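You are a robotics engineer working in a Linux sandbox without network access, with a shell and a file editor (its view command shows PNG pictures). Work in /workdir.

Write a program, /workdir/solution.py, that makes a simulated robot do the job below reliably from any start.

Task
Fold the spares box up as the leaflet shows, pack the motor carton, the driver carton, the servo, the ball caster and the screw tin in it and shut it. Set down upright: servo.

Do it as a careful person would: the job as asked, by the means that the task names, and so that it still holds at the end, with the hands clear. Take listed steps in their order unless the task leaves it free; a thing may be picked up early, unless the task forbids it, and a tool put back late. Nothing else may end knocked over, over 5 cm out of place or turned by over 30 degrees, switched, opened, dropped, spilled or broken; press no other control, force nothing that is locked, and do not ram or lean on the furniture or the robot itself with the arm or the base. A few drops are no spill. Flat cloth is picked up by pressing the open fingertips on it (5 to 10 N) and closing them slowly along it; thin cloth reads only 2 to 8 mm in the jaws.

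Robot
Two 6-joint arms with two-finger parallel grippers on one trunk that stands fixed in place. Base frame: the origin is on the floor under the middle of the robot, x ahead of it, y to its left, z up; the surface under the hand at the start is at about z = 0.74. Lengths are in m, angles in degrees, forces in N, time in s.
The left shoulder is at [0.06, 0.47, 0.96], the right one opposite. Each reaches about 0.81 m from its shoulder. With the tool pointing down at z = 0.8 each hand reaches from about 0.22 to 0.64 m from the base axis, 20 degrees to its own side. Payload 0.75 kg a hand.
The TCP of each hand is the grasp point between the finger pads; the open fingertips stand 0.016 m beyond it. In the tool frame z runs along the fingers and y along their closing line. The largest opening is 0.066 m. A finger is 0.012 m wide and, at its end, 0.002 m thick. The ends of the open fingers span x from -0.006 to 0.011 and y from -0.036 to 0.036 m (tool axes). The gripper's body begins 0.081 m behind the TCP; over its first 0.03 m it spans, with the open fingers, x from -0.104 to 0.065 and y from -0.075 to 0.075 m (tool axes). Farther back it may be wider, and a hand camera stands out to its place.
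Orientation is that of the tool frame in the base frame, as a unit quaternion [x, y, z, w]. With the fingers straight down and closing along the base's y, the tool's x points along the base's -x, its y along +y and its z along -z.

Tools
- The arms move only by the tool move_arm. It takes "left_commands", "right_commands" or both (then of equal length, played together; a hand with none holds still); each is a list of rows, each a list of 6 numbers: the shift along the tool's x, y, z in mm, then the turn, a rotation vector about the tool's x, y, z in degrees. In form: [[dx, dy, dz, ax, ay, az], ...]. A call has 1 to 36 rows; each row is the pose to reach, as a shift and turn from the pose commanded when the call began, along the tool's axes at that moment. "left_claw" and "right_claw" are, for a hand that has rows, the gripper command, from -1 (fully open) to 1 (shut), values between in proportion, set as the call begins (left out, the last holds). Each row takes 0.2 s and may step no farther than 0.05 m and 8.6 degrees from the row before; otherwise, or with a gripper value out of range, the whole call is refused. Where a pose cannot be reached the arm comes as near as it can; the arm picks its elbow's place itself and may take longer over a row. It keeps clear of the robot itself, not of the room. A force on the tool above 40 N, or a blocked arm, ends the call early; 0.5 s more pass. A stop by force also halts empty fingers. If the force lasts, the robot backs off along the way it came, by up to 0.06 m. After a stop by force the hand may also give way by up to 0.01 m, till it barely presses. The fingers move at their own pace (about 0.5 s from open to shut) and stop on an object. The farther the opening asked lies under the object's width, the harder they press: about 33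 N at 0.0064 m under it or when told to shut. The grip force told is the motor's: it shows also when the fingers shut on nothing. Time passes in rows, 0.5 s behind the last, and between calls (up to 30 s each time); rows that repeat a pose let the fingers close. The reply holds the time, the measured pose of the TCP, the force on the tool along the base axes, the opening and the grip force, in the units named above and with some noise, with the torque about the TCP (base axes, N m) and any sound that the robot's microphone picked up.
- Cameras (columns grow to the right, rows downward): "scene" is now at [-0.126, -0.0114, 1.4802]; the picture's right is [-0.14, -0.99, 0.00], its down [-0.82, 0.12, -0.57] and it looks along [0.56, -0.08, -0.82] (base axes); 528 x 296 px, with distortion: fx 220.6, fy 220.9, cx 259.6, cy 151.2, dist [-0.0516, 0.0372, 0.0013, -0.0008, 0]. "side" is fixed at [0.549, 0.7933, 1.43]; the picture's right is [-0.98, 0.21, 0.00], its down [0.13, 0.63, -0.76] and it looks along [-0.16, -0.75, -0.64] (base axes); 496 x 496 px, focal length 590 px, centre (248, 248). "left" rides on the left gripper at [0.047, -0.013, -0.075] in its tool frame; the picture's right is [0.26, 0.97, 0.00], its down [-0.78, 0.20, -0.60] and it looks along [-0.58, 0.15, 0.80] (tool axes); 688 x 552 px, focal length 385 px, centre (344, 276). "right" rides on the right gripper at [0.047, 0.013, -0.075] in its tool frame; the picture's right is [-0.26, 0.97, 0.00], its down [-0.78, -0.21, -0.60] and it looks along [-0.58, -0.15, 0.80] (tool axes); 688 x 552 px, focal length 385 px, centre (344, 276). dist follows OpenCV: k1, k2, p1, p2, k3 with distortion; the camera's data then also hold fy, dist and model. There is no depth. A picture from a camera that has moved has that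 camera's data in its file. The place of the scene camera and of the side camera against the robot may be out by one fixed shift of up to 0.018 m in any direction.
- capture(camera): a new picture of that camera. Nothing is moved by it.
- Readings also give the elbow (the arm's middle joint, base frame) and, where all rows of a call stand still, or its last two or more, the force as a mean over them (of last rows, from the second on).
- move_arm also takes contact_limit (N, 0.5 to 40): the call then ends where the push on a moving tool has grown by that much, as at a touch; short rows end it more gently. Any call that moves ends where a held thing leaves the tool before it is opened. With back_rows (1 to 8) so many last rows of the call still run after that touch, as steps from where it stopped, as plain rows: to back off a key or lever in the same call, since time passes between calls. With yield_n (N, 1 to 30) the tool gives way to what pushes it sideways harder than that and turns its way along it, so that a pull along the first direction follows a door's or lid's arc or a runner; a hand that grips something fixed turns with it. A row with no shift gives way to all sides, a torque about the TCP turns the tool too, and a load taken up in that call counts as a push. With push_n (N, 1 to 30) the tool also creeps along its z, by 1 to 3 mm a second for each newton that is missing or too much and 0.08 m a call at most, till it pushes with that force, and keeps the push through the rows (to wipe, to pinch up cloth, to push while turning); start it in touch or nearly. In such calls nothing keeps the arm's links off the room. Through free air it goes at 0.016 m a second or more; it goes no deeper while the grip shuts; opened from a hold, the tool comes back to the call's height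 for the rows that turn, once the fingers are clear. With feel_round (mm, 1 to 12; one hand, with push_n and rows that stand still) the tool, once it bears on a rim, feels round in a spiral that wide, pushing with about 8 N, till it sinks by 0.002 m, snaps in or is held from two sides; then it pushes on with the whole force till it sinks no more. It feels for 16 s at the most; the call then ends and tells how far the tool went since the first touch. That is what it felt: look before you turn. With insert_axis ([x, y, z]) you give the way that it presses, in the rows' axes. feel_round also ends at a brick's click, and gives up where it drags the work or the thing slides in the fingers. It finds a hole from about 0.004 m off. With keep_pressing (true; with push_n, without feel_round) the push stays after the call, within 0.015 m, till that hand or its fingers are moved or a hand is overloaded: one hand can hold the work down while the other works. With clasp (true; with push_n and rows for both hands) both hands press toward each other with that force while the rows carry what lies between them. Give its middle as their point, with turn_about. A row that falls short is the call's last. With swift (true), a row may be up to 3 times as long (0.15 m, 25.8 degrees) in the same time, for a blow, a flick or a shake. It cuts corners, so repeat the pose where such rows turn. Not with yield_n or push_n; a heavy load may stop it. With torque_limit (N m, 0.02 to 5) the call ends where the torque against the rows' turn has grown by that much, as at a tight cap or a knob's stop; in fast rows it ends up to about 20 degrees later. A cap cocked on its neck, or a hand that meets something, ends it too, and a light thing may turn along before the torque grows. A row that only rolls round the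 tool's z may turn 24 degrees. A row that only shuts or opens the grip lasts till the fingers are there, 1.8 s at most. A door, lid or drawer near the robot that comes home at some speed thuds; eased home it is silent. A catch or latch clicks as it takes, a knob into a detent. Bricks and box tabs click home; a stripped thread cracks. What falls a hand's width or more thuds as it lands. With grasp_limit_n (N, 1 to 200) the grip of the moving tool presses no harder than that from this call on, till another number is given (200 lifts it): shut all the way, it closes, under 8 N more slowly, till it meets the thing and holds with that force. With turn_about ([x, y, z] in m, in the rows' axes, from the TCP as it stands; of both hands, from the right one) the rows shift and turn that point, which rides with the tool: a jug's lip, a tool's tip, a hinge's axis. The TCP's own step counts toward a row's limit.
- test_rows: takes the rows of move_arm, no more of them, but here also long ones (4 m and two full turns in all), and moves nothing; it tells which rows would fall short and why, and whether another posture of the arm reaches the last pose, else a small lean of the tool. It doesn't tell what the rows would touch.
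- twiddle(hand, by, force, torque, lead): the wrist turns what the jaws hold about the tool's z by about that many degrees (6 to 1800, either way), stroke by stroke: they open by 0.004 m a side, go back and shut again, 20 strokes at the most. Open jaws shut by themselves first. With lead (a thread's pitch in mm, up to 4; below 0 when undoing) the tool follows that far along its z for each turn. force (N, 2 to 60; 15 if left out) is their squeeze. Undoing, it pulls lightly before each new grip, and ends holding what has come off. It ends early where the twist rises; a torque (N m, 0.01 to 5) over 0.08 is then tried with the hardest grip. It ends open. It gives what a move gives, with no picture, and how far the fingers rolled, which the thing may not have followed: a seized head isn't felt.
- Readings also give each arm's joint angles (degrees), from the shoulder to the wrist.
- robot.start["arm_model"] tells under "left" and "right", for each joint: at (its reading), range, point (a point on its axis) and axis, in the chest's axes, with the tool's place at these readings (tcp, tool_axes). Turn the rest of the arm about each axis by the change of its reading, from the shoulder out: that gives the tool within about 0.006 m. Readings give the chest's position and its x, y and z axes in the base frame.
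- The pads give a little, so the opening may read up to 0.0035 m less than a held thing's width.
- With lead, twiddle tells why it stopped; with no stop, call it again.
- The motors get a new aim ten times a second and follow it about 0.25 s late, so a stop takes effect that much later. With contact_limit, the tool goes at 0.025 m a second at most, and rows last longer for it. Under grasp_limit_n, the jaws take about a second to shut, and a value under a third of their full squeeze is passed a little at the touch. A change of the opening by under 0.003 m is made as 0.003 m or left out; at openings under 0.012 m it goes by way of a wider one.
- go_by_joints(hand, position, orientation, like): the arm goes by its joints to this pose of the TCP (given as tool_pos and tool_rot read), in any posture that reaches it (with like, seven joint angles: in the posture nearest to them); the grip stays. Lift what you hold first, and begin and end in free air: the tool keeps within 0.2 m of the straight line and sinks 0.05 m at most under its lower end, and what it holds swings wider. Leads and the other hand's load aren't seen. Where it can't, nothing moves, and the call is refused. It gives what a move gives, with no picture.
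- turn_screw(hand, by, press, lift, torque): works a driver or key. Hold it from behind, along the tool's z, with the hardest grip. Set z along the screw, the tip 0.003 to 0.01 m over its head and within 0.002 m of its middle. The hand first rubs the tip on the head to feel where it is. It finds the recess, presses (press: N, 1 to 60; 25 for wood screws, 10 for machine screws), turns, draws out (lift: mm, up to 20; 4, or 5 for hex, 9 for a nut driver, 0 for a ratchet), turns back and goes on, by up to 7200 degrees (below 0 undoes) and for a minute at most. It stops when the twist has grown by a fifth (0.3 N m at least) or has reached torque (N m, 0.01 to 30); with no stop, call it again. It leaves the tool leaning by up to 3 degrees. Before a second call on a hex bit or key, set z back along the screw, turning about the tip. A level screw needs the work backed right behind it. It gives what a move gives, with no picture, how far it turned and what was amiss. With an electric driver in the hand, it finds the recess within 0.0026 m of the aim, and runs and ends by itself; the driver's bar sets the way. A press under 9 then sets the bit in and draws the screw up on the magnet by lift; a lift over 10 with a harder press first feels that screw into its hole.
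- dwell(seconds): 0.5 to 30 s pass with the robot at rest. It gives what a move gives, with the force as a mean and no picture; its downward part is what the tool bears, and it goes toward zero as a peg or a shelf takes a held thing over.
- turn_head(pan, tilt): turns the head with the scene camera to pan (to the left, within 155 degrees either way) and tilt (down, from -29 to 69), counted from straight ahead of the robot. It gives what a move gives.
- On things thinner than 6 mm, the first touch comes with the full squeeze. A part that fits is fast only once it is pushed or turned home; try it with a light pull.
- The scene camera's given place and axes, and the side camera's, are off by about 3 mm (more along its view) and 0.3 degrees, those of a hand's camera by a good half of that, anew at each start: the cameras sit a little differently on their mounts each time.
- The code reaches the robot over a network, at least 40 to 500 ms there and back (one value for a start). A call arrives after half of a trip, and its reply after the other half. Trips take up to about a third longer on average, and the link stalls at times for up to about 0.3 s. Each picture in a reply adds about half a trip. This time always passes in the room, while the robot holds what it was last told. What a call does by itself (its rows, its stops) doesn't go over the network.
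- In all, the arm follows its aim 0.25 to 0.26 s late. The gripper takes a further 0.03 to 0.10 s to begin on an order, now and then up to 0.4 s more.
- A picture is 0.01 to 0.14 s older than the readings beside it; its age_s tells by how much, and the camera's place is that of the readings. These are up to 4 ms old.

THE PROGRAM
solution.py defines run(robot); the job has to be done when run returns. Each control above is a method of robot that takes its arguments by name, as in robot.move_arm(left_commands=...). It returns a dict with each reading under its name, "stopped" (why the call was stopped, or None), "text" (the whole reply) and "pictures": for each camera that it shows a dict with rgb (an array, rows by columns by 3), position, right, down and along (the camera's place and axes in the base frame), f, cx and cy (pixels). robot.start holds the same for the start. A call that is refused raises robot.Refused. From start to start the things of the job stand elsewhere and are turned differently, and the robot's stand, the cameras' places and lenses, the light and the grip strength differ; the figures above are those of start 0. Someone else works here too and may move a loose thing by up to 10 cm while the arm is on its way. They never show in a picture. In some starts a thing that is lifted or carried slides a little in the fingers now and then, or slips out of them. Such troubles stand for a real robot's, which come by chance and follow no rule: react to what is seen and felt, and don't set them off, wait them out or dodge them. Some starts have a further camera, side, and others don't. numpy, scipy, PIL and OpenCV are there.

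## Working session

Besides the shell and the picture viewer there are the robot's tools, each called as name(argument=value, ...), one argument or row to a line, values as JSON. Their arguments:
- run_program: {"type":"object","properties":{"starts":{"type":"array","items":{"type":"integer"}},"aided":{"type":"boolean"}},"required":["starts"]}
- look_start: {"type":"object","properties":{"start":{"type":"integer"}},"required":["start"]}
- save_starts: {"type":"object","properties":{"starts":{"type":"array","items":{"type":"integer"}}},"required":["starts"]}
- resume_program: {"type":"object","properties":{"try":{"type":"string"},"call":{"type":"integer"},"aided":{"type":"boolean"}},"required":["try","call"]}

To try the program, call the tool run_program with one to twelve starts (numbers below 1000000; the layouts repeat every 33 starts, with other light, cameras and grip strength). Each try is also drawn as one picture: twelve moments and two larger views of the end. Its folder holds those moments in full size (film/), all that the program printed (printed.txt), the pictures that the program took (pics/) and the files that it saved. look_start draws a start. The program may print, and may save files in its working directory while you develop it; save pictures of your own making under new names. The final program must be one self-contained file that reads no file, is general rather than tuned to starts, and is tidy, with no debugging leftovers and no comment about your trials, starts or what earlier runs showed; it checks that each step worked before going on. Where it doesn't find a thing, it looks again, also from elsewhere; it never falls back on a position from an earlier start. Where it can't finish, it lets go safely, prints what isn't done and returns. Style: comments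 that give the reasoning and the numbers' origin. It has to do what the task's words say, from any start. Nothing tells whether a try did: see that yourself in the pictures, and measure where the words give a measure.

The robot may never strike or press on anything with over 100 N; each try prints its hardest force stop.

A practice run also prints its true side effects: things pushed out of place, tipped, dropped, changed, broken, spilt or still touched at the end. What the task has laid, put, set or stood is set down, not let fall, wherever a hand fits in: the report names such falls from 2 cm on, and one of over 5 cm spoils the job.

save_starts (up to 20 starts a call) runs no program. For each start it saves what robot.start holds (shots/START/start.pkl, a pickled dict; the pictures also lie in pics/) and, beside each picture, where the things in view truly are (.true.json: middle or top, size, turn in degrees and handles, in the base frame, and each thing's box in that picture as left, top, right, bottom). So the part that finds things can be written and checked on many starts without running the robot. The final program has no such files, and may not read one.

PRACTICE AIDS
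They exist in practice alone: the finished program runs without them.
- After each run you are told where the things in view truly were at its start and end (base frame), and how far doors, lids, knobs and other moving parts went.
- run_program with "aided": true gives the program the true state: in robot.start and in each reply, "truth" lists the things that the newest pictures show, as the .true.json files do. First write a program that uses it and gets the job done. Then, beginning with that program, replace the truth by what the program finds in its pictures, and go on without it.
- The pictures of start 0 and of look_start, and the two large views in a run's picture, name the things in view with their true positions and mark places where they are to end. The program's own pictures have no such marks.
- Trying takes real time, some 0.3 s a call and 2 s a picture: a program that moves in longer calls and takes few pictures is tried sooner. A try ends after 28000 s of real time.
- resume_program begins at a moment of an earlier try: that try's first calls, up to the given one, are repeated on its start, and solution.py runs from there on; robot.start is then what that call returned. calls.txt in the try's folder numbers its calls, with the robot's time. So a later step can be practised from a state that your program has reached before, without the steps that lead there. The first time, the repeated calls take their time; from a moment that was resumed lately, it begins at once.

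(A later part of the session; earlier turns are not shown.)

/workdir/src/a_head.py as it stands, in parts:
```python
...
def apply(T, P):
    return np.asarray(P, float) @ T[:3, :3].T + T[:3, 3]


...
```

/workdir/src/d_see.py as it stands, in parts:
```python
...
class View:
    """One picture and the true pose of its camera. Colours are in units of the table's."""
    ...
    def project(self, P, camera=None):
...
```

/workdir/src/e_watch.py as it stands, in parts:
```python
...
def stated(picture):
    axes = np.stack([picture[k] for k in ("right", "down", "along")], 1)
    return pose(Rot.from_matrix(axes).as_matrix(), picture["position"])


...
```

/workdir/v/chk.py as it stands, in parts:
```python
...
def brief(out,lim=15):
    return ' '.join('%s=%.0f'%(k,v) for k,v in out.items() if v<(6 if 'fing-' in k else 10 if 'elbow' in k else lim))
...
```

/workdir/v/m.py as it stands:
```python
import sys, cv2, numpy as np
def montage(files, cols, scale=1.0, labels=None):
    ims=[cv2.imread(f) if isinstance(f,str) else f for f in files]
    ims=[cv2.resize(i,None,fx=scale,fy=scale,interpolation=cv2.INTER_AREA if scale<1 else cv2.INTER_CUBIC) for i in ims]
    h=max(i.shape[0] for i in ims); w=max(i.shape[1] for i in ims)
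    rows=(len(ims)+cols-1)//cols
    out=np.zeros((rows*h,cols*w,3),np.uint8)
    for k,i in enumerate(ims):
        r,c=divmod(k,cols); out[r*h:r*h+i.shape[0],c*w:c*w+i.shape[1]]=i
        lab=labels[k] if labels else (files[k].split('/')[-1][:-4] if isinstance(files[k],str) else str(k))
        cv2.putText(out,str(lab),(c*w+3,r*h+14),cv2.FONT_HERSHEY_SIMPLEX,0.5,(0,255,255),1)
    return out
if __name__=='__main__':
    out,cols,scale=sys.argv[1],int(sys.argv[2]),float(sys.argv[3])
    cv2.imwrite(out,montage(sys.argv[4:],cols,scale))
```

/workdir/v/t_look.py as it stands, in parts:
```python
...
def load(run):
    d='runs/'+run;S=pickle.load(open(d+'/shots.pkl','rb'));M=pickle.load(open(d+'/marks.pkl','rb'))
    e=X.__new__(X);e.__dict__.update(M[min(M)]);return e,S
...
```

View /workdir/runs/056_start15/film.png

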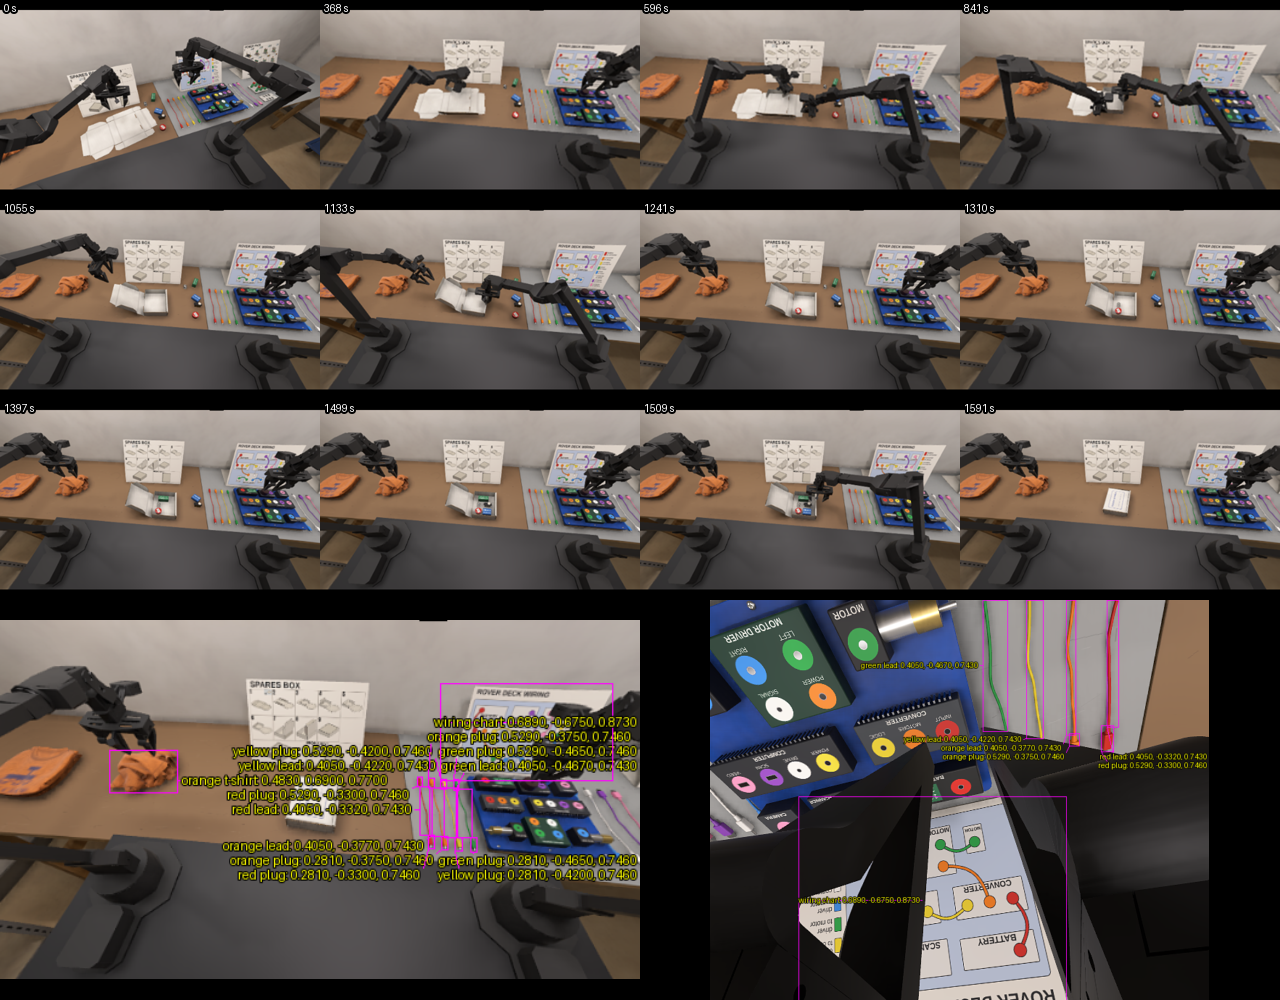

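```bash
cd /workdir; cat > v/brief.sh <<'E'
# brief.sh RUN [from] [to]
awk -v a=${2:-0} -v b=${3:-99999} '$1>=a && $1<=b' /workdir/runs/$1/log.txt | grep -v "^[0-9]*   press\|in box.*False\|^[0-9]* \(down\|shut\|pinched\|held\|ear clamp\|ear over\|third\|half\|narrow\)" | sed -e 's/rim=90\/[0-9]* inner=90\/[0-9]* //' | cut -c1-${W:-150}
E
sh v/brief.sh 056_start27 0 470 | grep -v "^[0-9]* \(over\|clamped\|ear grip\|inspect\)"; grep -n "press" runs/055_start20/log.txt
```

```text
77 calib s0.5 l3.1 l6.6 l2.3 l2.8 l1.3 l3.4 l1.6 l2.4 l1.9 l2.5 l3.1 r2.4 r2.0 r2.1 r4.1 r2.8 r3.9 r2.2 r2.1 r2.7 r3.4 r1.9 err(-4.1 -1.1 -0.1) t119
79 MARK calibrated t122
87 before driver carton 0.84 1.0 (0.473 0.140 -6) 
91 got (0.473 0.140 -6) tip[38, -220, 5] F[4, 3, 0] w41.1 
94 put (0.473 0.140 -6) tip[113, -287, 8] F[-19, -12, 0] w41.1 
110 look err(0.1 -0.6 -0.0)  (0.396 0.158 -6)
121 look err(0.7 -0.3 0.4)  (0.393 0.156 -4)
132 look err(0.3 -0.4 0.6)  (0.392 0.157 -4)
143 look err(0.3 -0.6 -0.1)  (0.394 0.157 -3)
154 # stopped in row 2 (left hand): the held thing left the tool; the commanded pose is now the measured one
161 look err(0.8 -0.3 0.6) nBE=21/20 (0.395 0.157 -3)
168 tipped (0.398 0.156 -3) tip[-102, 96, 22] F[-12, 4, 9] w38.4 nS=54
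175 look err(-0.2 -0.2 0.4) nS=28/27 nBE=20/20 (0.397 0.156 -3)
182 tipped (0.415 0.173 6) tip[-97, 98, 18] F[-7, 4, 12] w32.6 nS=84 nBE=16
183 # stopped in row 9 (left hand): the held thing left the tool; the commanded pose is now the measured one
190 look err(-0.0 -1.0 0.1) nS=50/50 nBE=16/16 (0.402 0.169 5)
208 look err(1.5 -0.3 0.1) nS=78/78 nBE=8/8 (0.391 0.160 -0)
208 MARK 0 raise the near side wall t403
221 look err(1.5 -0.6 0.4)  (0.376 0.170 4)
233 # stopped in row 2 (left hand): the held thing left the tool; the commanded pose is now the measured one
240 look err(1.2 -1.4 0.5) fBE=22/22 (0.375 0.169 4)
249 tipped (0.377 0.168 6) tip[102, 98, 19] F[4, -1, 6] w38.4 fBE=12 fS=52
257 look err(0.7 -0.7 0.3) fS=27/24 fBE=15/16 (0.366 0.169 5)
266 tipped (0.366 0.176 3) tip[100, 98, 18] F[3, -1, 8] w34.7 back=-2 lid=2 fBE=14 fS=79
273 look err(1.0 -0.9 0.4) fS=44/41 fBE=16/17 (0.355 0.180 0)
291 look err(0.1 -0.8 0.2) fS=78/78 fBE=9/9 (0.383 0.169 4)
291 MARK 1 raise the far side wall t591
303 look err(-0.4 -0.9 0.0)  (0.354 0.179 4)
330 look err(0.1 -0.2 0.6) fS=78/78 fFE=80/80 fBE=80/80 (0.355 0.179 3)
330 MARK 2 turn the far ears in t707
343 look err(-0.3 -0.1 0.3)  (0.386 0.170 -5)
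371 look err(-0.2 -0.2 0.4) nS=78/78 nFE=80/80 nBE=80/80 (0.386 0.170 -5)
371 MARK 3 turn the near ears in t816
379 tipped (0.390 0.129 -3 t46) tip[-54, -14, 140] F[0, 0, 1] w3.2 nFE=80 nBE=93 front=31 back=-2
386 look err(0.2 -0.4 0.5) front=18/16 nBE=80/85 (0.388 0.171 -4)
399 look err(0.2 -0.1 -0.2) nBE=80/85 (0.390 0.080 -0)
430 squeezed (0.394 0.082 0) tip[-20, -71, 9] F[14, 22, 3] w8.3 nS=88 front=90 fS=88 rim=71 inner=109
435 # heard: click, click
435 slid (0.393 0.081 -1) tip[-23, -73, 10] F[4, 9, 8] w9.8 rim=82 inner=99
440 pressed (0.393 0.081 -1) tip[-22, -71, 47] F[0, 2, 18] w0.0 inner=97 fFE=91
448 look err(0.8 -3.2 0.2) nBE=80/85 (0.390 0.078 -1)
448 MARK 4 roll the front wall over and lock it t952
458 tipped (0.385 0.147 -1 t82) tip[1, 91, 153] F[1, 0, 0] w9.1 back=80 fBE=89 rim=83
465 look err(0.7 -3.8 -0.1) back=33/35 lid=6/3 (0.379 0.058 -0)
465 MARK 5 crease the back wall t995
7:402 press8 f90.6 r85.2 i93.8 w0.0 [-23. -72.  47.] [ 5. 10. 18.] 20.3
8:404 press14 f90.6 r89.3 i89.8 w0.0 [-22. -72.  46.] [ 2.  6. 21.] 20.5
9:406 press20 f90.6 r89.8 i89.3 w0.0 [-22. -71.  46.] [-15. -19.  22.] 20.2
```

```bash
cd /workdir; sh v/brief.sh 056_start27 471 | grep -v "in box\|^[0-9]* \(over\|inspect\)"; awk '$1>=735' runs/056_start27/log.txt | grep "  press" | cut -c1-130 | tail -22
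```

```text
478 wing clamp (0.384 0.060 -20) tip[-112, 201, 95] F[-1, 1, 1] w1.9 back=35 lid=3 fBE=84 fFE=90
479 wing over (0.386 0.058 -20) tip[-64, 194, 103] F[6, 1, 1] w2.2 nW=146 flap=-16
490 look err(0.4 0.0 0.2) lid=6/2 flap=0/-5 nW=87/87 (0.382 0.058 -20)
490 MARK 6 crease the lid's near wing t1058
502 wing clamp (0.384 0.061 6) tip[114, 195, 97] F[3, -1, 0] w1.9 nW=87 flap=-5 lid=2 fW=14
503 wing over (0.385 0.062 5 t1) tip[67, 192, 105] F[6, 1, 0] w2.6 flap=-15 lid=-0 fW=144
514 look err(0.7 -3.6 -0.2) flap=0/-5 fW=87/86 (0.382 0.058 6)
514 MARK 7 crease the lid's far wing t1115
527 flap clamp (0.383 0.061 -6) tip[0, 240, 130] F[0, -1, -1] w1.9 flap=8 back=34 lid=4 fW=86
528 flap over (0.383 0.061 -6) tip[0, 211, 127] F[1, 2, 0] w1.9 flap=104 lid=6
539 look err(0.9 -2.4 0.1) back=31/33 flap=62/61 (0.379 0.058 -6)
539 MARK 8 crease the lid's flap t1169
553 look err(1.0 -3.5 0.0) (0.360 -0.002 -0)
566 before screw tin 0.84 1.4 (0.364 0.002 0) 
569 got (0.364 0.002 0) tip[-1, -145, 7] F[-5, -5, 0] w40.8 
572 put (0.364 0.002 0) tip[-46, 40, 10] F[-8, -16, -1] w40.8 
588 before ball caster 0.85 1.0 (0.364 0.002 0) 
591 got (0.364 0.002 0) tip[-81, -179, 8] F[-2, -3, 0] w23.8 
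594 put (0.364 0.002 0) tip[6, 42, 11] F[9, 13, -1] w23.8 
609 before motor carton 0.52 1.4 (0.364 0.002 0) 
614 got (0.364 0.002 0) tip[269, -118, 10] F[2, 2, 0] w31.0 
617 put (0.364 0.002 0) tip[22, -202, 13] F[-1, 2, -2] w31.0 
632 before motor carton 0.79 1.4 (0.364 0.002 0) 
635 got (0.364 0.002 0) tip[22, -201, 8] F[-3, -2, 0] w29.4 
639 put (0.364 0.002 0) tip[52, 10, 10] F[-8, -11, 0] w29.4 
655 before driver carton 0.86 0.0 (0.364 0.002 0) 
658 got (0.364 0.002 0) tip[190, -155, 5] F[4, 2, 0] w41.1 
661 put (0.364 0.002 0) tip[-46, -19, 8] F[-2, -4, -1] w41.1 
677 before servo 0.86 2.0 (0.363 0.002 0) 
680 got (0.363 0.002 0) tip[94, -158, 7] F[-8, -7, 0] w19.0 
683 put (0.363 0.002 0) tip[7, -18, 9] F[-6, -9, -1] w19.0 
692 MARK 9 pack the five things t1378
694 UPSET the box has been moved (0.363 0.002 0) 
698 look err(1.4 -4.9 -0.6) back=29/33 lid=8/4 (0.360 -0.003 -1)
702 look err(1.9 -3.6 0.1) back=30/33 lid=6/4 (0.361 -0.002 -0)
712 up (0.384 0.051 -6) tip[1, 61, 128] F[-1, 1, -2] w0.0 lid=12
719 stop (0.385 0.052 -6) tip[0, -82, 24] F[-2, -2, -2] w59.5 
721 lid 56 (0.385 0.052 -6) tip[3, 60, 57] F[-2, 4, 0] w60.3 nBE=90 back=91 lid=53 fBE=90
727 ready (0.389 0.050 -4) tip[0, -100, 52] F[0, 0, 1] w0.0 lid=68
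735 pushed (0.390 0.047 -3) tip[2, 50, 58] F[2, 1, -2] w59.8 
742 out (0.393 0.042 -5) tip[4, -63, 59] F[-13, -24, -6] w0.0 nBE=89 flap=111 back=85 lid=77 fBE=89
745 # stopped in row 1 (right hand): the force on the tool passed its limit at 40 N (the readings are from after the stop); the commanded pose is now 
745 UPSET stopped in row 1 (right hand): the force on the tool passed its limit at 40 N (the readings are from after the stop); the commanded pose is 
752 look err(1.9 -2.6 0.4) back=81/86 lid=7/63 flap=62/66 nBE=84/89 fBE=84/89 (0.398 0.070 -7)
756 look err(0.4 -2.4 0.8) back=46/49 lid=50/48 flap=62/66 fBE=84/89 (0.397 0.070 -6)
768 up (0.394 0.043 -6) tip[10, 24, 108] F[-7, 19, 10] w0.0 nBE=86 flap=60 back=74 lid=59
775 stop (0.389 0.052 -7) tip[1, -82, 25] F[1, 1, 0] w59.5 flap=53 back=79 lid=62 inner=95
777 lid 56 (0.388 0.061 -8) tip[2, 48, 72] F[-3, -2, 11] w58.2 nBE=89 flap=52 back=86 lid=86
783 ready (0.389 0.063 -8) tip[0, -100, 52] F[-4, -6, 0] w0.0 flap=38 lid=88
791 pushed (0.390 0.064 -8) tip[3, 47, 64] F[-2, -4, 25] w56.6 
798 out (0.390 0.064 -8) tip[0, -48, 75] F[3, 2, 0] w0.0 flap=31
804 left off (0.390 0.066 -8) tip[0, -45, 48] F[4, 4, 10] w0.0 flap=-25
812 UPSET the box does not look as it should (0.389 0.064 -9) nBE=86 flap=-3 back=52 lid=56 fW=86
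816 look err(5.7 -0.6 -0.4) back=90/52 lid=90/56 flap=62/-3 fBE=84/88 (0.390 0.062 -10)
820 UPSET the box does not look as it should (0.389 0.064 -9) 
824 look err(7.8 -0.3 -0.7) back=90/52 lid=90/56 flap=62/-3 fBE=84/88 (0.392 0.062 -10)
828 UPSET the box does not look as it should (0.389 0.064 -9) 
832 look err(5.2 -0.3 -0.9) back=90/52 lid=90/56 flap=62/-3 fBE=84/88 (0.390 0.062 -10)
836 UPSET the box does not look as it should (0.389 0.064 -9) 
840 look err(6.8 -0.6 -0.4) back=90/52 lid=90/56 flap=62/-3 fBE=84/88 (0.391 0.062 -10)
844 UPSET the box does not look as it should (0.389 0.064 -9) 
848 look err(8.4 -1.0 -0.1) back=90/52 lid=90/56 flap=62/-3 fBE=84/88 (0.393 0.061 -9)
852 UPSET the box does not look as it should (0.389 0.064 -9) 
852 END t1651
744   press [1. 8. 1.] [  2. -14. -10.] (0.394 0.048 -6 t1) tip[3, -61, 44] F[-8, -24, 0] w0.0 lid=84
778   press [  1.  -2. -10.] [ 2. -8. 15.] (0.388 0.061 -8) tip[3, 46, 69] F[-8, 7, 21] w57.3 flap=47
779   press [  1.  -1. -10.] [ 2. -8. 14.] (0.389 0.061 -8) tip[3, 45, 67] F[-4, 4, 25] w56.5 lid=87
780   press [  2.  -1. -10.] [ 2. -8. 15.] (0.389 0.061 -8) tip[3, 44, 66] F[-10, 4, 22] w57.3 flap=46
781   press [  2.  -1. -10.] [ 2. -8. 14.] (0.389 0.062 -8) tip[3, 45, 65] F[-1, -6, 24] w56.6 
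785   press [ 1.  1. -0.] [-3.  3.  1.] (0.389 0.063 -8) tip[-3, -89, 53] F[-12, -15, 1] w0.0 
786   press [ 1.  1. -0.] [-1.  2.  1.] (0.389 0.063 -8) tip[-1, -84, 53] F[11, 16, -3] w0.0 flap=37
787   press [-0. -0.  2.] [-0.  0. -3.] (0.389 0.064 -8) tip[0, -80, 49] F[12, 18, -5] w0.0 
788   press [-0. -1.  3.] [-0.  0. -1.] (0.389 0.064 -8) tip[0, -74, 51] F[13, 18, -5] w0.0 
789   press [-1. -2.  3.] [ 0.  0. -1.] (0.389 0.064 -8) tip[0, -68, 51] F[13, 16, -5] w0.0 flap=36
790   press [-0. -1.  3.] [ 0. -1.  1.] (0.389 0.064 -8) tip[0, -66, 53] F[-10, -12, 0] w0.0 
791   press [-0. -0.  2.] [0. 0. 1.] (0.390 0.064 -8) tip[0, -66, 53] F[-9, -12, 3] w0.0 
793   press [  3.  -3. -13.] [ 3. -6. 14.] (0.390 0.064 -8) tip[4, 46, 64] F[-11, 8, 24] w57.8 flap=34
794   press [  3.  -3. -13.] [ 3. -6. 14.] (0.390 0.064 -8) tip[4, 45, 62] F[-13, 10, 28] w57.9 
795   press [  3.  -3. -13.] [ 3. -6. 14.] (0.390 0.064 -8) tip[4, 44, 61] F[-11, 8, 26] w58.2 
796   press [  3.  -3. -13.] [ 3. -7. 14.] (0.390 0.064 -8) tip[4, 44, 59] F[-11, 10, 26] w58.4 
797   press [  3.  -3. -13.] [ 3. -7. 14.] (0.390 0.064 -8) tip[4, 44, 59] F[5, -7, 32] w57.9 flap=33
799   press [ 0.  0. -2.] [-3. -4. -7.] (0.390 0.064 -8) tip[-2, -51, 55] F[4, 2, 5] w0.0 flap=29 lid=90
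800   press [ 1.  1. -2.] [-1. -1. -0.] (0.390 0.065 -8) tip[-1, -48, 54] F[-10, -13, 7] w0.0 flap=18 lid=90 fW=87
801   press [ 2.  3. -5.] [-0. -0.  3.] (0.390 0.065 -8) tip[0, -47, 51] F[-14, -18, 13] w0.0 flap=6 lid=91
802   press [ 2.  3. -6.] [1. 2. 4.] (0.391 0.065 -8) tip[1, -45, 50] F[-3, -6, 11] w0.0 flap=-8
803   press [ 1.  2. -6.] [1. 2. 2.] (0.391 0.065 -8) tip[1, -45, 48] F[3, 5, 9] w0.0 flap=-20 lid=92
```

```bash
cd /workdir; awk '$1>=712 && $1<=746' runs/056_start27/log.txt | cut -c1-150; echo; awk '$1>=754 && $1<=784' runs/056_start15/log.txt | cut -c1-150; ls runs/056_start27/pics | tail -60 | tr '\n' ' '
```

```text
712 up (0.384 0.051 -6) tip[1, 61, 128] F[-1, 1, -2] w0.0 lid=12
719 stop (0.385 0.052 -6) tip[0, -82, 24] F[-2, -2, -2] w59.5 
721 lid 56 (0.385 0.052 -6) tip[3, 60, 57] F[-2, 4, 0] w60.3 nBE=90 back=91 lid=53 fBE=90
722   press [-0. -2. -3.] [ 1.  3. -1.] (0.385 0.052 -6) tip[1, 58, 53] F[-1, 3, -4] w59.8 lid=62
723   press [ 0. -3. -3.] [-0.  1. -1.] (0.385 0.052 -6) tip[0, 55, 52] F[0, 3, -5] w60.0 lid=67
724   press [-0. -2. -2.] [-0.  0. -1.] (0.385 0.052 -6) tip[0, 53, 50] F[-9, 10, 6] w60.5 lid=71
725   press [-0. -2. -2.] [-1.  0. -1.] (0.385 0.052 -6) tip[-1, 53, 50] F[-2, 4, -6] w60.6 
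727 ready (0.389 0.050 -4) tip[0, -100, 52] F[0, 0, 1] w0.0 lid=68
729   press [0. 2. 0.] [-0.  1.  0.] (0.389 0.049 -4) tip[0, -91, 52] F[-12, -16, 2] w0.0 flap=67
730   press [-0.  1.  1.] [-1.  2. -1.] (0.389 0.049 -4) tip[-1, -84, 51] F[11, 12, -3] w0.0 flap=79 lid=66
731   press [-1. -0.  3.] [-1.  1. -3.] (0.389 0.049 -4) tip[-1, -79, 49] F[12, 16, -5] w0.0 flap=86
732   press [-1. -1.  4.] [-1. -1. -4.] (0.389 0.049 -4) tip[-1, -76, 48] F[13, 15, -6] w0.0 flap=91
733   press [-1. -1.  6.] [-1. -1. -4.] (0.389 0.048 -4) tip[-1, -69, 48] F[12, 14, -8] w0.0 flap=98 lid=64
734   press [-1. -1.  6.] [ 0. -0. -0.] (0.390 0.047 -3) tip[0, -66, 52] F[-5, -7, -10] w0.0 flap=103 lid=63
735   press [-1. -1.  6.] [ 0. -1.  0.] (0.390 0.047 -3) tip[0, -67, 52] F[0, -1, -4] w0.0 flap=102
735 pushed (0.390 0.047 -3) tip[2, 50, 58] F[2, 1, -2] w59.8 
737   press [ 1. -4. -7.] [ 3. -3. 10.] (0.391 0.046 -3) tip[3, 49, 59] F[-11, 16, 14] w60.2 
738   press [  2.  -6. -13.] [ 4. -3. 13.] (0.392 0.044 -3) tip[4, 48, 61] F[-11, 18, 22] w60.2 flap=104
739   press [  2.  -5. -13.] [ 5. -4. 16.] (0.393 0.042 -4) tip[6, 47, 62] F[-14, 20, 27] w59.8 flap=105
740   press [  2.  -5. -13.] [ 5. -4. 17.] (0.393 0.042 -4) tip[6, 46, 63] F[-14, 21, 29] w59.8 
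741   press [  2.  -5. -13.] [ 6. -4. 17.] (0.393 0.042 -4) tip[6, 46, 62] F[0, 7, 30] w60.6 
742 out (0.393 0.042 -5) tip[4, -63, 59] F[-13, -24, -6] w0.0 nBE=89 flap=111 back=85 lid=77 fBE=89
743   press [-0.  3.  0.] [  1. -16. -17.] (0.393 0.047 -6) tip[2, -63, 45] F[3, -5, 2] w0.0 flap=105 lid=82
744   press [1. 8. 1.] [  2. -14. -10.] (0.394 0.048 -6 t1) tip[3, -61, 44] F[-8, -24, 0] w0.0 lid=84
745 # stopped in row 1 (right hand): the force on the tool passed its limit at 40 N (the readings are from after the stop); the commanded pose is now 
745 UPSET stopped in row 1 (right hand): the force on the tool passed its limit at 40 N (the readings are from after the stop); the commanded pose is 

754 stop (0.383 0.049 -6) tip[1, -82, 24] F[-1, 0, 0] w60.5 lid=12 inner=99
756 lid 56 (0.383 0.049 -6) tip[3, 59, 56] F[6, 0, -1] w59.8 back=91 lid=55 fBE=90
757   press [-1. -1. -2.] [ 1.  3. -3.] (0.383 0.049 -6) tip[1, 58, 52] F[3, 3, -5] w59.8 lid=64
758   press [-1. -1. -1.] [-0.  1. -2.] (0.383 0.049 -6) tip[0, 54, 51] F[0, 3, -5] w59.8 lid=68
759   press [-1. -1. -1.] [ 0.  1. -0.] (0.383 0.049 -6) tip[0, 54, 51] F[-2, 4, -5] w59.8 lid=70
760   press [-1. -1. -1.] [ 0.  0. -0.] (0.383 0.049 -6) tip[0, 53, 51] F[7, 0, 0] w60.5 
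762 ready (0.383 0.047 -5) tip[0, -100, 53] F[-2, -2, 0] w0.0 nBE=90
764   press [-0.  1.  0.] [-1.  3.  0.] (0.383 0.047 -5) tip[-1, -89, 52] F[-10, -15, 1] w0.0 
765   press [-0.  0.  1.] [-1.  2. -0.] (0.383 0.047 -5) tip[-1, -84, 52] F[5, 7, 0] w0.0 flap=75
766   press [-0. -0.  3.] [-1. -0. -3.] (0.383 0.047 -5) tip[-1, -81, 49] F[12, 15, -6] w0.0 flap=82
767   press [-1. -1.  5.] [-1. -1. -4.] (0.383 0.047 -5) tip[-1, -76, 48] F[12, 15, -8] w0.0 flap=89
768   press [-1. -1.  6.] [-0. -1. -2.] (0.383 0.047 -5) tip[0, -69, 50] F[12, 14, -8] w0.0 flap=98
769   press [-1. -1.  6.] [ 1. -0.  1.] (0.383 0.047 -5) tip[1, -66, 53] F[0, -3, -9] w0.0 flap=102
770   press [-1. -1.  5.] [1. 0. 1.] (0.383 0.047 -5) tip[1, -66, 53] F[-6, -8, 1] w0.0 
770 pushed (0.383 0.047 -5) tip[-2, 51, 51] F[3, 1, 2] w59.8 
772   press [-0. -2. -2.] [-1. -1.  2.] (0.384 0.046 -5) tip[-1, 50, 51] F[-12, 12, 8] w59.6 flap=105
773   press [ 1. -3. -5.] [-0. -1.  4.] (0.385 0.045 -5) tip[0, 50, 52] F[-11, 14, 12] w59.6 lid=72
774   press [ 1. -4. -7.] [ 1. -1.  4.] (0.385 0.045 -5) tip[1, 50, 50] F[-12, 16, 13] w59.6 lid=76 flap=101
775   press [  2.  -5. -10.] [ 1. -1.  4.] (0.386 0.045 -5) tip[1, 49, 49] F[-10, 14, 16] w59.6 lid=78 flap=99
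776   press [  2.  -5. -11.] [ 1. -1.  3.] (0.386 0.045 -5) tip[1, 49, 48] F[1, 5, 17] w59.3 lid=78
777 out (0.385 0.045 -5) tip[0, -48, 75] F[1, 1, 1] w0.0 lid=88 flap=92
778   press [-0. -1. -1.] [-3. -4. -9.] (0.385 0.045 -5) tip[-3, -51, 53] F[2, 2, 5] w0.0 
779   press [-0. -1.  0.] [-1. -1. -2.] (0.385 0.045 -5) tip[0, -48, 52] F[-7, -9, 3] w0.0 
780   press [-0. -1.  1.] [-0.  0. -0.] (0.385 0.045 -5) tip[0, -47, 48] F[2, 4, 5] w0.0 lid=90 flap=90
781   press [-0. -0.  0.] [-0. -1. -0.] (0.385 0.045 -5) tip[0, -48, 46] F[-7, -10, 5] w0.0 lid=91
782   press [-0. -1.  0.] [1. 1. 2.] (0.385 0.045 -5) tip[1, -45, 48] F[-7, -7, 0] w0.0 flap=89
783 left off (0.385 0.045 -5) tip[1, -45, 48] F[-1, -2, 1] w0.0 
740_scene.json 740_scene.png 743_left.json 743_left.png 744_scene.json 744_scene.png 747_scene.json 747_scene.png 770_side.json 770_side.png 778_side.json 778_side.png 795_scene.json 795_scene.png 798_left.json 798_left.png 799_scene.json 799_scene.png 802_scene.json 802_scene.png 827_side.json 827_side.png 835_side.json 835_side.png 848_side.json 848_side.png 854_left.json 854_left.png 855_scene.json 855_scene.png 859_scene.json 859_scene.png 862_left.json 862_left.png 863_scene.json 863_scene.png 867_scene.json 867_scene.png 870_left.json 870_left.png 871_scene.json 871_scene.png 875_scene.json 875_scene.png 878_left.json 878_left.png 879_scene.json 879_scene.png 883_scene.json 883_scene.png 886_left.json 886_left.png 887_scene.json 887_scene.png 891_scene.json 891_scene.png 894_left.json 894_left.png 895_scene.json 895_scene.png 
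```

```bash
cd /workdir; cat > v/side.py <<'E'
"""side.py RUN:n[:cam] ... -> crops of the box"""
from x3 import *
from m import montage
ims=[];L=[];C={}
for a in sys.argv[1:]:
    r,n,*_=a.split(':')
    if r not in C: C[r]=pickle.load(open('/workdir/runs/%s/shots.pkl'%r,'rb'))
    s=min(C[r],key=lambda s:abs(s['n']-int(n)));im=s['pic']['rgb'][...,::-1]
    if s['cam'] in ('side','scene'):
        c=View(s['pic'],stated(s['pic'])).project(apply(s['box'],[0,0,.05])).astype(int);h=100 if s['cam']=='side' else 55
        im=cv2.resize(cv2.copyMakeBorder(im,h,h,h,h,0)[c[1]:c[1]+2*h,c[0]:c[0]+2*h],(460,460),interpolation=cv2.INTER_CUBIC)
    else: im=cv2.resize(im,(573,460))
    ims.append(im);L.append('%s %d %s'%(r[-7:],s['n'],s['cam']))
cv2.imwrite('/workdir/pics/t.png',montage(ims,3,1,L))
E
python3 v/side.py 056_start27:728 056_start27:736 056_start27:752 056_start15:763 056_start15:771 056_start15:784
```

```text
(no output)
```

View /workdir/pics/t.png

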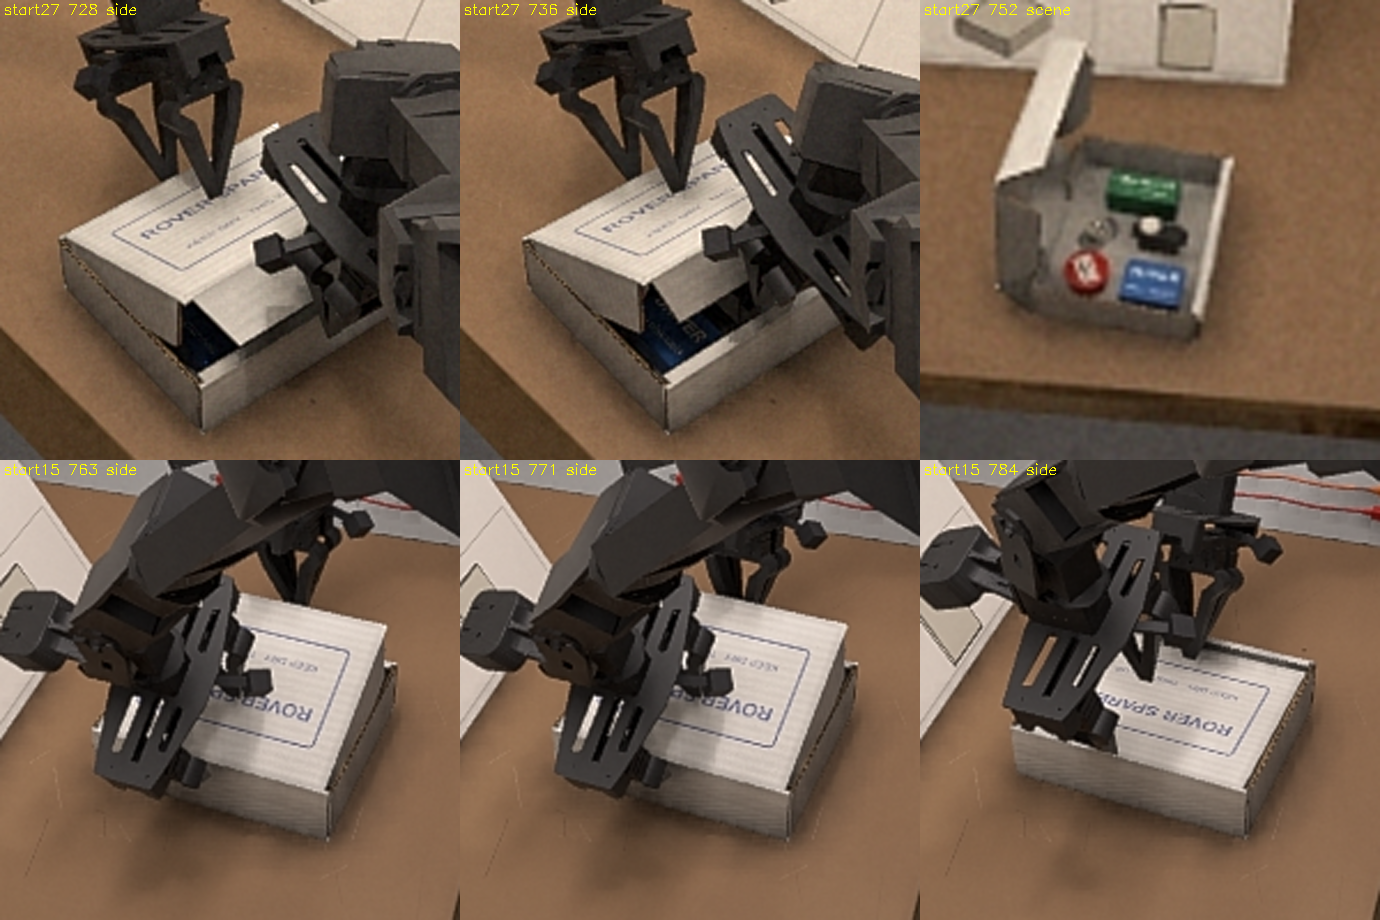

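```bash
cd /workdir; grep -n -B7 -A5 "UPSET" runs/056_start13/log.txt | cut -d: -f2- | cut -c1-150 | grep -v "in box" | sed 's/^[0-9]*-//'; grep "MARK\|flap\b.*look\|look.*flap" runs/056_start13/log.txt | cut -c1-140;  grep -A40 "lid 56" runs/056_start13/log.txt | grep "lid=\|flap=" | cut -c1-140
```

```text
76 calib s0.4 l3.6 l6.2 l1.2 l2.0 l1.7 l2.8 l2.0 l3.0 l2.5 l2.5 l1.8 r6.7 r3.4 r1.4 r1.8 r3.1 r3.4 r2.1 r3.3 r3.7 r2.6 r2.5 err(-3.6 -1.2 0.3) t108
78 MARK calibrated t110
79 find servo 0.30 0.36 (0.447 0.121 -12) 
87 inspect screw tin 0.85 (0.447 0.121 -12) 
90 before screw tin 0.84 2.2 (0.447 0.121 -12) 
94 got (0.447 0.121 -12) tip[-113, -212, 7] F[1, 3, -1] w0.0 
94 UPSET the screw tin is not between the fingers (0.447 0.121 -12) 
99 look err(0.0 0.0 0.1)  (0.443 0.121 -12)
103 look err(0.4 0.1 -0.1)  (0.443 0.121 -12)
104 find screw tin 0.01 -0.37 (0.447 0.121 -12) 
109 inspect screw tin 0.84 (0.447 0.121 -12) 
112 before screw tin 0.82 1.4 (0.447 0.121 -12) 
-
295 ear grip (0.379 0.166 3) tip[116, 98, 4] F[0, 0, 0] w38.4 fBE=21
297 tipped (0.374 0.164 4) tip[101, 98, 19] F[5, -3, 6] w38.4 fBE=12 fS=52
305 look err(1.0 0.5 -0.0) fS=27/24 fBE=17/17 (0.366 0.166 4)
310 ear grip (0.370 0.168 4) tip[110, 98, 4] F[-1, 0, 0] w36.1 fBE=17 fS=24
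312 tipped (0.367 0.169 4) tip[99, 98, 18] F[1, -1, 10] w35.3 back=-2 lid=2 fBE=14 fS=78
319 look err(1.6 0.4 -0.5) fS=42/38 fBE=15/16 (0.356 0.173 2)
 the force on the tool passed its limit at 40 N (the readings are from after the stop); the commanded pose is now the measured one
324 UPSET stopped in row 1 (left hand): the force on the tool passed its limit at 40 N (the readings are from after the stop); the commanded pose is n
329 look err(12.2 0.1 1.7) fS=77/45 fBE=16/17 (0.363 0.173 3)
333 look err(1.5 0.7 -0.2) fS=51/45 fBE=16/17 (0.353 0.173 1)
338 clamped (0.358 0.172 1) tip[94, -1, 3] F[3, -3, 16] w2.0 nS=77 fS=88
340 over (0.381 0.168 5) tip[94, -1, 4] F[3, -3, 15] w2.5 fBE=1 fS=129 fFE=-1
341 held (0.381 0.168 5) tip[93, -1, 4] F[1, -1, 15] w2.2 fS=131
-
732 put (0.365 -0.002 1) tip[8, -19, 8] F[3, 3, 0] w19.3 
741 MARK 9 pack the five things t1332
743 UPSET the box has been moved (0.365 -0.002 1) 
747 look err(0.4 -3.7 -1.2) rim=90/81 inner=90/98 back=28/35 lid=7/1 (0.362 -0.007 0)
751 look err(-0.1 -2.2 -0.6) rim=90/81 inner=90/98 back=32/35 lid=3/1 (0.362 -0.005 1)
763 up (0.383 0.051 -6) tip[0, 63, 128] F[-2, 4, -2] w0.0 inner=99 lid=11
770 stop (0.384 0.052 -6) tip[1, -82, 24] F[2, 0, -1] w60.5 inner=98 lid=12
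772 lid 56 (0.384 0.051 -6) tip[2, 60, 55] F[4, 2, 0] w60.2 rim=81 back=91 lid=55 fBE=90
78 MARK calibrated t110
260 MARK 0 raise the near side wall t447
348 MARK 1 raise the far side wall t634
390 MARK 2 turn the far ears in t744
431 MARK 3 turn the near ears in t845
520 MARK 4 roll the front wall over and lock it t982
537 MARK 5 crease the back wall t1024
562 look err(-0.2 1.6 0.0) rim=90/81 inner=90/98 back=34/36 lid=3/-1 flap=0/-4 nW=87/86 (0.381 0.060 -20)
562 MARK 6 crease the lid's near wing t1083
587 look err(0.7 -2.1 -0.5) rim=90/81 inner=90/98 flap=0/-4 fW=87/87 (0.382 0.057 6)
587 MARK 7 crease the lid's far wing t1136
613 look err(0.5 -1.1 -0.0) rim=90/81 inner=90/98 back=33/35 flap=62/62 (0.379 0.058 -6)
613 MARK 8 crease the lid's flap t1186
741 MARK 9 pack the five things t1332
807 look err(0.8 0.9 0.1) rim=90/81 inner=90/98 back=90/90 lid=90/91 flap=62/89 nBE=84/90 fBE=84/90 (0.383 0.048 -6)
807 MARK 10 shut the lid t1436
772 lid 56 (0.384 0.051 -6) tip[2, 60, 55] F[4, 2, 0] w60.2 rim=81 back=91 lid=55 fBE=90
773   press [-1. -1. -1.] [ 1.  3. -4.] (0.384 0.051 -6) tip[0, 58, 51] F[-1, 5, -5] w60.2 lid=64
774   press [-1. -0.  0.] [-1.  0. -3.] (0.384 0.051 -6) tip[-1, 54, 50] F[0, 4, -5] w60.2 lid=69
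780   press [0. 1. 0.] [-1.  2.  1.] (0.384 0.051 -6) tip[-1, -90, 53] F[-9, -13, 1] w0.0 flap=63
781   press [0. 1. 1.] [-1.  0. -1.] (0.384 0.051 -6) tip[-1, -86, 51] F[7, 7, -4] w0.0 flap=70
782   press [-0.  0.  3.] [-1. -1. -4.] (0.384 0.051 -6) tip[-1, -81, 48] F[11, 14, -6] w0.0 flap=78
783   press [-1. -1.  5.] [-1. -2. -4.] (0.384 0.051 -6) tip[0, -76, 48] F[11, 13, -7] w0.0 flap=87 lid=68
784   press [-1. -1.  6.] [ 0. -1. -3.] (0.384 0.050 -6) tip[0, -69, 49] F[12, 11, -8] w0.0 flap=95 lid=66
785   press [-1. -1.  6.] [ 1. -0. -0.] (0.385 0.050 -6) tip[1, -66, 52] F[0, -4, -10] w0.0 flap=100 lid=65
786   press [-1. -0.  5.] [1. 0. 2.] (0.385 0.049 -6) tip[1, -66, 54] F[-5, -7, -6] w0.0 flap=101
788   press [ 0. -2. -3.] [ 1. -1.  4.] (0.385 0.048 -6) tip[1, 51, 54] F[-12, 13, 10] w60.2 flap=103 lid=68
789   press [ 1. -4. -6.] [ 1. -1.  4.] (0.386 0.048 -6) tip[1, 50, 52] F[-12, 14, 12] w60.2 flap=104 lid=72
790   press [ 2. -5. -9.] [ 2. -1.  5.] (0.386 0.048 -6) tip[2, 50, 51] F[-13, 17, 15] w59.9 flap=102 lid=75
791   press [  3.  -6. -12.] [ 2. -0.  5.] (0.386 0.048 -6) tip[2, 50, 51] F[-15, 19, 18] w59.9 flap=101 lid=76
793 out (0.386 0.048 -6) tip[-1, -47, 76] F[-2, -1, 1] w0.0 flap=91 lid=89
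798   press [-0.  0. -0.] [-1. -1. -1.] (0.386 0.048 -6) tip[-1, -48, 45] F[1, 1, -1] w0.0 flap=90 lid=90
807 look err(0.8 0.9 0.1) rim=90/81 inner=90/98 back=90/90 lid=90/91 flap=62/89 nBE=84/90 fBE=84/90 (0.383 0.048 -6)
```

```bash
cd /workdir; sh v/brief.sh 056_start13 104 262 | grep -v inspect; sh v/brief.sh 056_start13 431 520 | grep -v inspect
```

```text
104 find screw tin 0.01 -0.37 (0.447 0.121 -12) 
112 before screw tin 0.82 1.4 (0.447 0.121 -12) 
115 got (0.447 0.121 -12) tip[-46, -248, 7] F[-1, -1, 0] w40.9 
116 over (0.447 0.121 -12) tip[-64, -289, 48] F[8, 10, -5] w40.9 
118 put (0.447 0.121 -12) tip[-63, -287, 7] F[4, 5, -1] w40.9 
129 before servo 0.85 1.0 (0.447 0.121 -12) 
133 got (0.447 0.121 -12) tip[64, -244, 6] F[8, 6, 0] w19.3 
134 over (0.447 0.121 -12) tip[81, -313, 46] F[14, 9, -5] w19.3 
136 put (0.447 0.121 -12) tip[80, -313, 6] F[-3, -1, -2] w19.3 
151 look err(1.0 0.4 -0.2)  (0.394 0.155 -10)
162 look err(0.9 0.6 -0.5)  (0.392 0.156 -7)
173 look err(0.8 0.2 -0.3)  (0.394 0.154 -4)
184 look err(1.5 0.3 -0.1)  (0.394 0.157 -4)
195 look err(0.5 0.7 -0.7)  (0.396 0.158 -3)
206 # stopped in row 2 (left hand): the held thing left the tool; the commanded pose is now the measured one
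213 look err(1.2 0.4 -0.1) nBE=22/21 (0.396 0.157 -3)
220 ear grip (0.400 0.157 -3) tip[-115, 97, 5] F[0, 1, 0] w38.4 nBE=21
222 tipped (0.400 0.156 -3) tip[-102, 96, 22] F[-13, 6, 12] w38.4 nS=54
230 look err(-0.3 0.6 -0.5) nS=28/26 nBE=20/20 (0.398 0.156 -3)
235 ear grip (0.402 0.156 -3) tip[-109, 97, 5] F[-1, 1, 0] w36.1 nS=26
237 tipped (0.413 0.165 2) tip[-97, 96, 17] F[-9, 4, 11] w33.6 nS=81 nBE=15
244 look err(-0.2 0.5 -0.3) nS=44/42 nBE=16/16 (0.411 0.165 2)
249 clamped (0.408 0.165 2) tip[-98, 2, 3] F[0, 3, 14] w2.0 nS=88 nBE=17
252 over (0.392 0.157 0) tip[-95, -1, 4] F[-12, 8, 15] w2.5 nS=129 front=1 nBE=1
260 look err(1.5 0.8 -0.2) nS=78/78 nBE=8/8 (0.388 0.157 0)
260 MARK 0 raise the near side wall t447
431 look err(0.9 0.9 0.3) nS=78/78 nFE=80/80 nBE=80/80 (0.383 0.169 -4)
431 MARK 3 turn the near ears in t845
439 tipped (0.384 0.130 -2 t46) tip[-55, -13, 140] F[1, -3, 1] w3.1 nFE=81 front=34 nBE=92 back=-1
446 look err(-0.1 0.5 -0.7) front=19/17 nBE=80/85 (0.383 0.171 -3)
460 look err(-0.2 0.9 -0.2) front=19/16 nBE=80/84 (0.391 0.080 0)
488 # stopped in row 1 (right hand): the held thing left the tool; the commanded pose is now the measured one
491 squeezed (0.397 0.081 1 t1) tip[-18, -73, 15] F[-1, -4, -4] w8.4 nS=89 rim=71 inner=109 back=1 fS=88
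496 slid (0.397 0.081 1 t1) tip[-20, -73, 23] F[-5, -9, 9] w9.8 rim=70 back=-1
501 slid (0.397 0.080 0 t1) tip[-20, -74, 25] F[8, 12, 17] w8.4 rim=72
502 # heard: click, click
506 slid (0.396 0.080 0) tip[-21, -74, 20] F[3, 4, 13] w9.5 rim=83 inner=97
511 pressed (0.396 0.080 0) tip[-21, -72, 47] F[-11, -16, 5] w0.0 inner=96
520 look err(1.7 -2.7 0.1) nBE=80/84 (0.394 0.077 0)
520 MARK 4 roll the front wall over and lock it t982
```

```bash
cd /workdir; awk '$1>=319 && $1<=325' runs/056_start13/log.txt | cut -c1-260; grep -n "" runs/056_start13/calls.txt | sed -n '325,345p' | cut -c1-250; ls runs/056_start13
```

```text
319 look err(1.6 0.4 -0.5) fS=42/38 fBE=15/16 (0.356 0.173 2)
324 # stopped in row 1 (left hand): the force on the tool passed its limit at 40 N (the readings are from after the stop); the commanded pose is now the measured one
324 UPSET stopped in row 1 (left hand): the force on the tool passed its limit at 40 N (the readings are from after the stop); the commanded pose is now the measured one (0.355 0.174 1) back=-0 lid=-0 fBE=17 fS=47
325:325 577.6 s move_arm
326:326 579.1 s move_arm
327:327 580.5 s move_arm
328:328 582.5 s go_by_joints
329:329 582.7 s capture
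330:330 585.6 s go_by_joints
331:331 587.2 s move_arm
332:332 587.4 s capture
333:333 587.8 s capture
334:334 591.6 s go_by_joints
335:335 591.9 s capture
336:336 593.5 s move_arm
337:337 595.1 s move_arm
338:338 597.4 s move_arm
339:339 599.0 s move_arm
340:340 601.7 s move_arm
341:341 632.5 s dwell
342:342 636.5 s move_arm
343:343 638.0 s move_arm
344:344 639.2 s move_arm
345:345 641.0 s go_by_joints
calls.txt
film
film.png
log.txt
marks.pkl
pics
printed.txt
shots.pkl
solution.py
```

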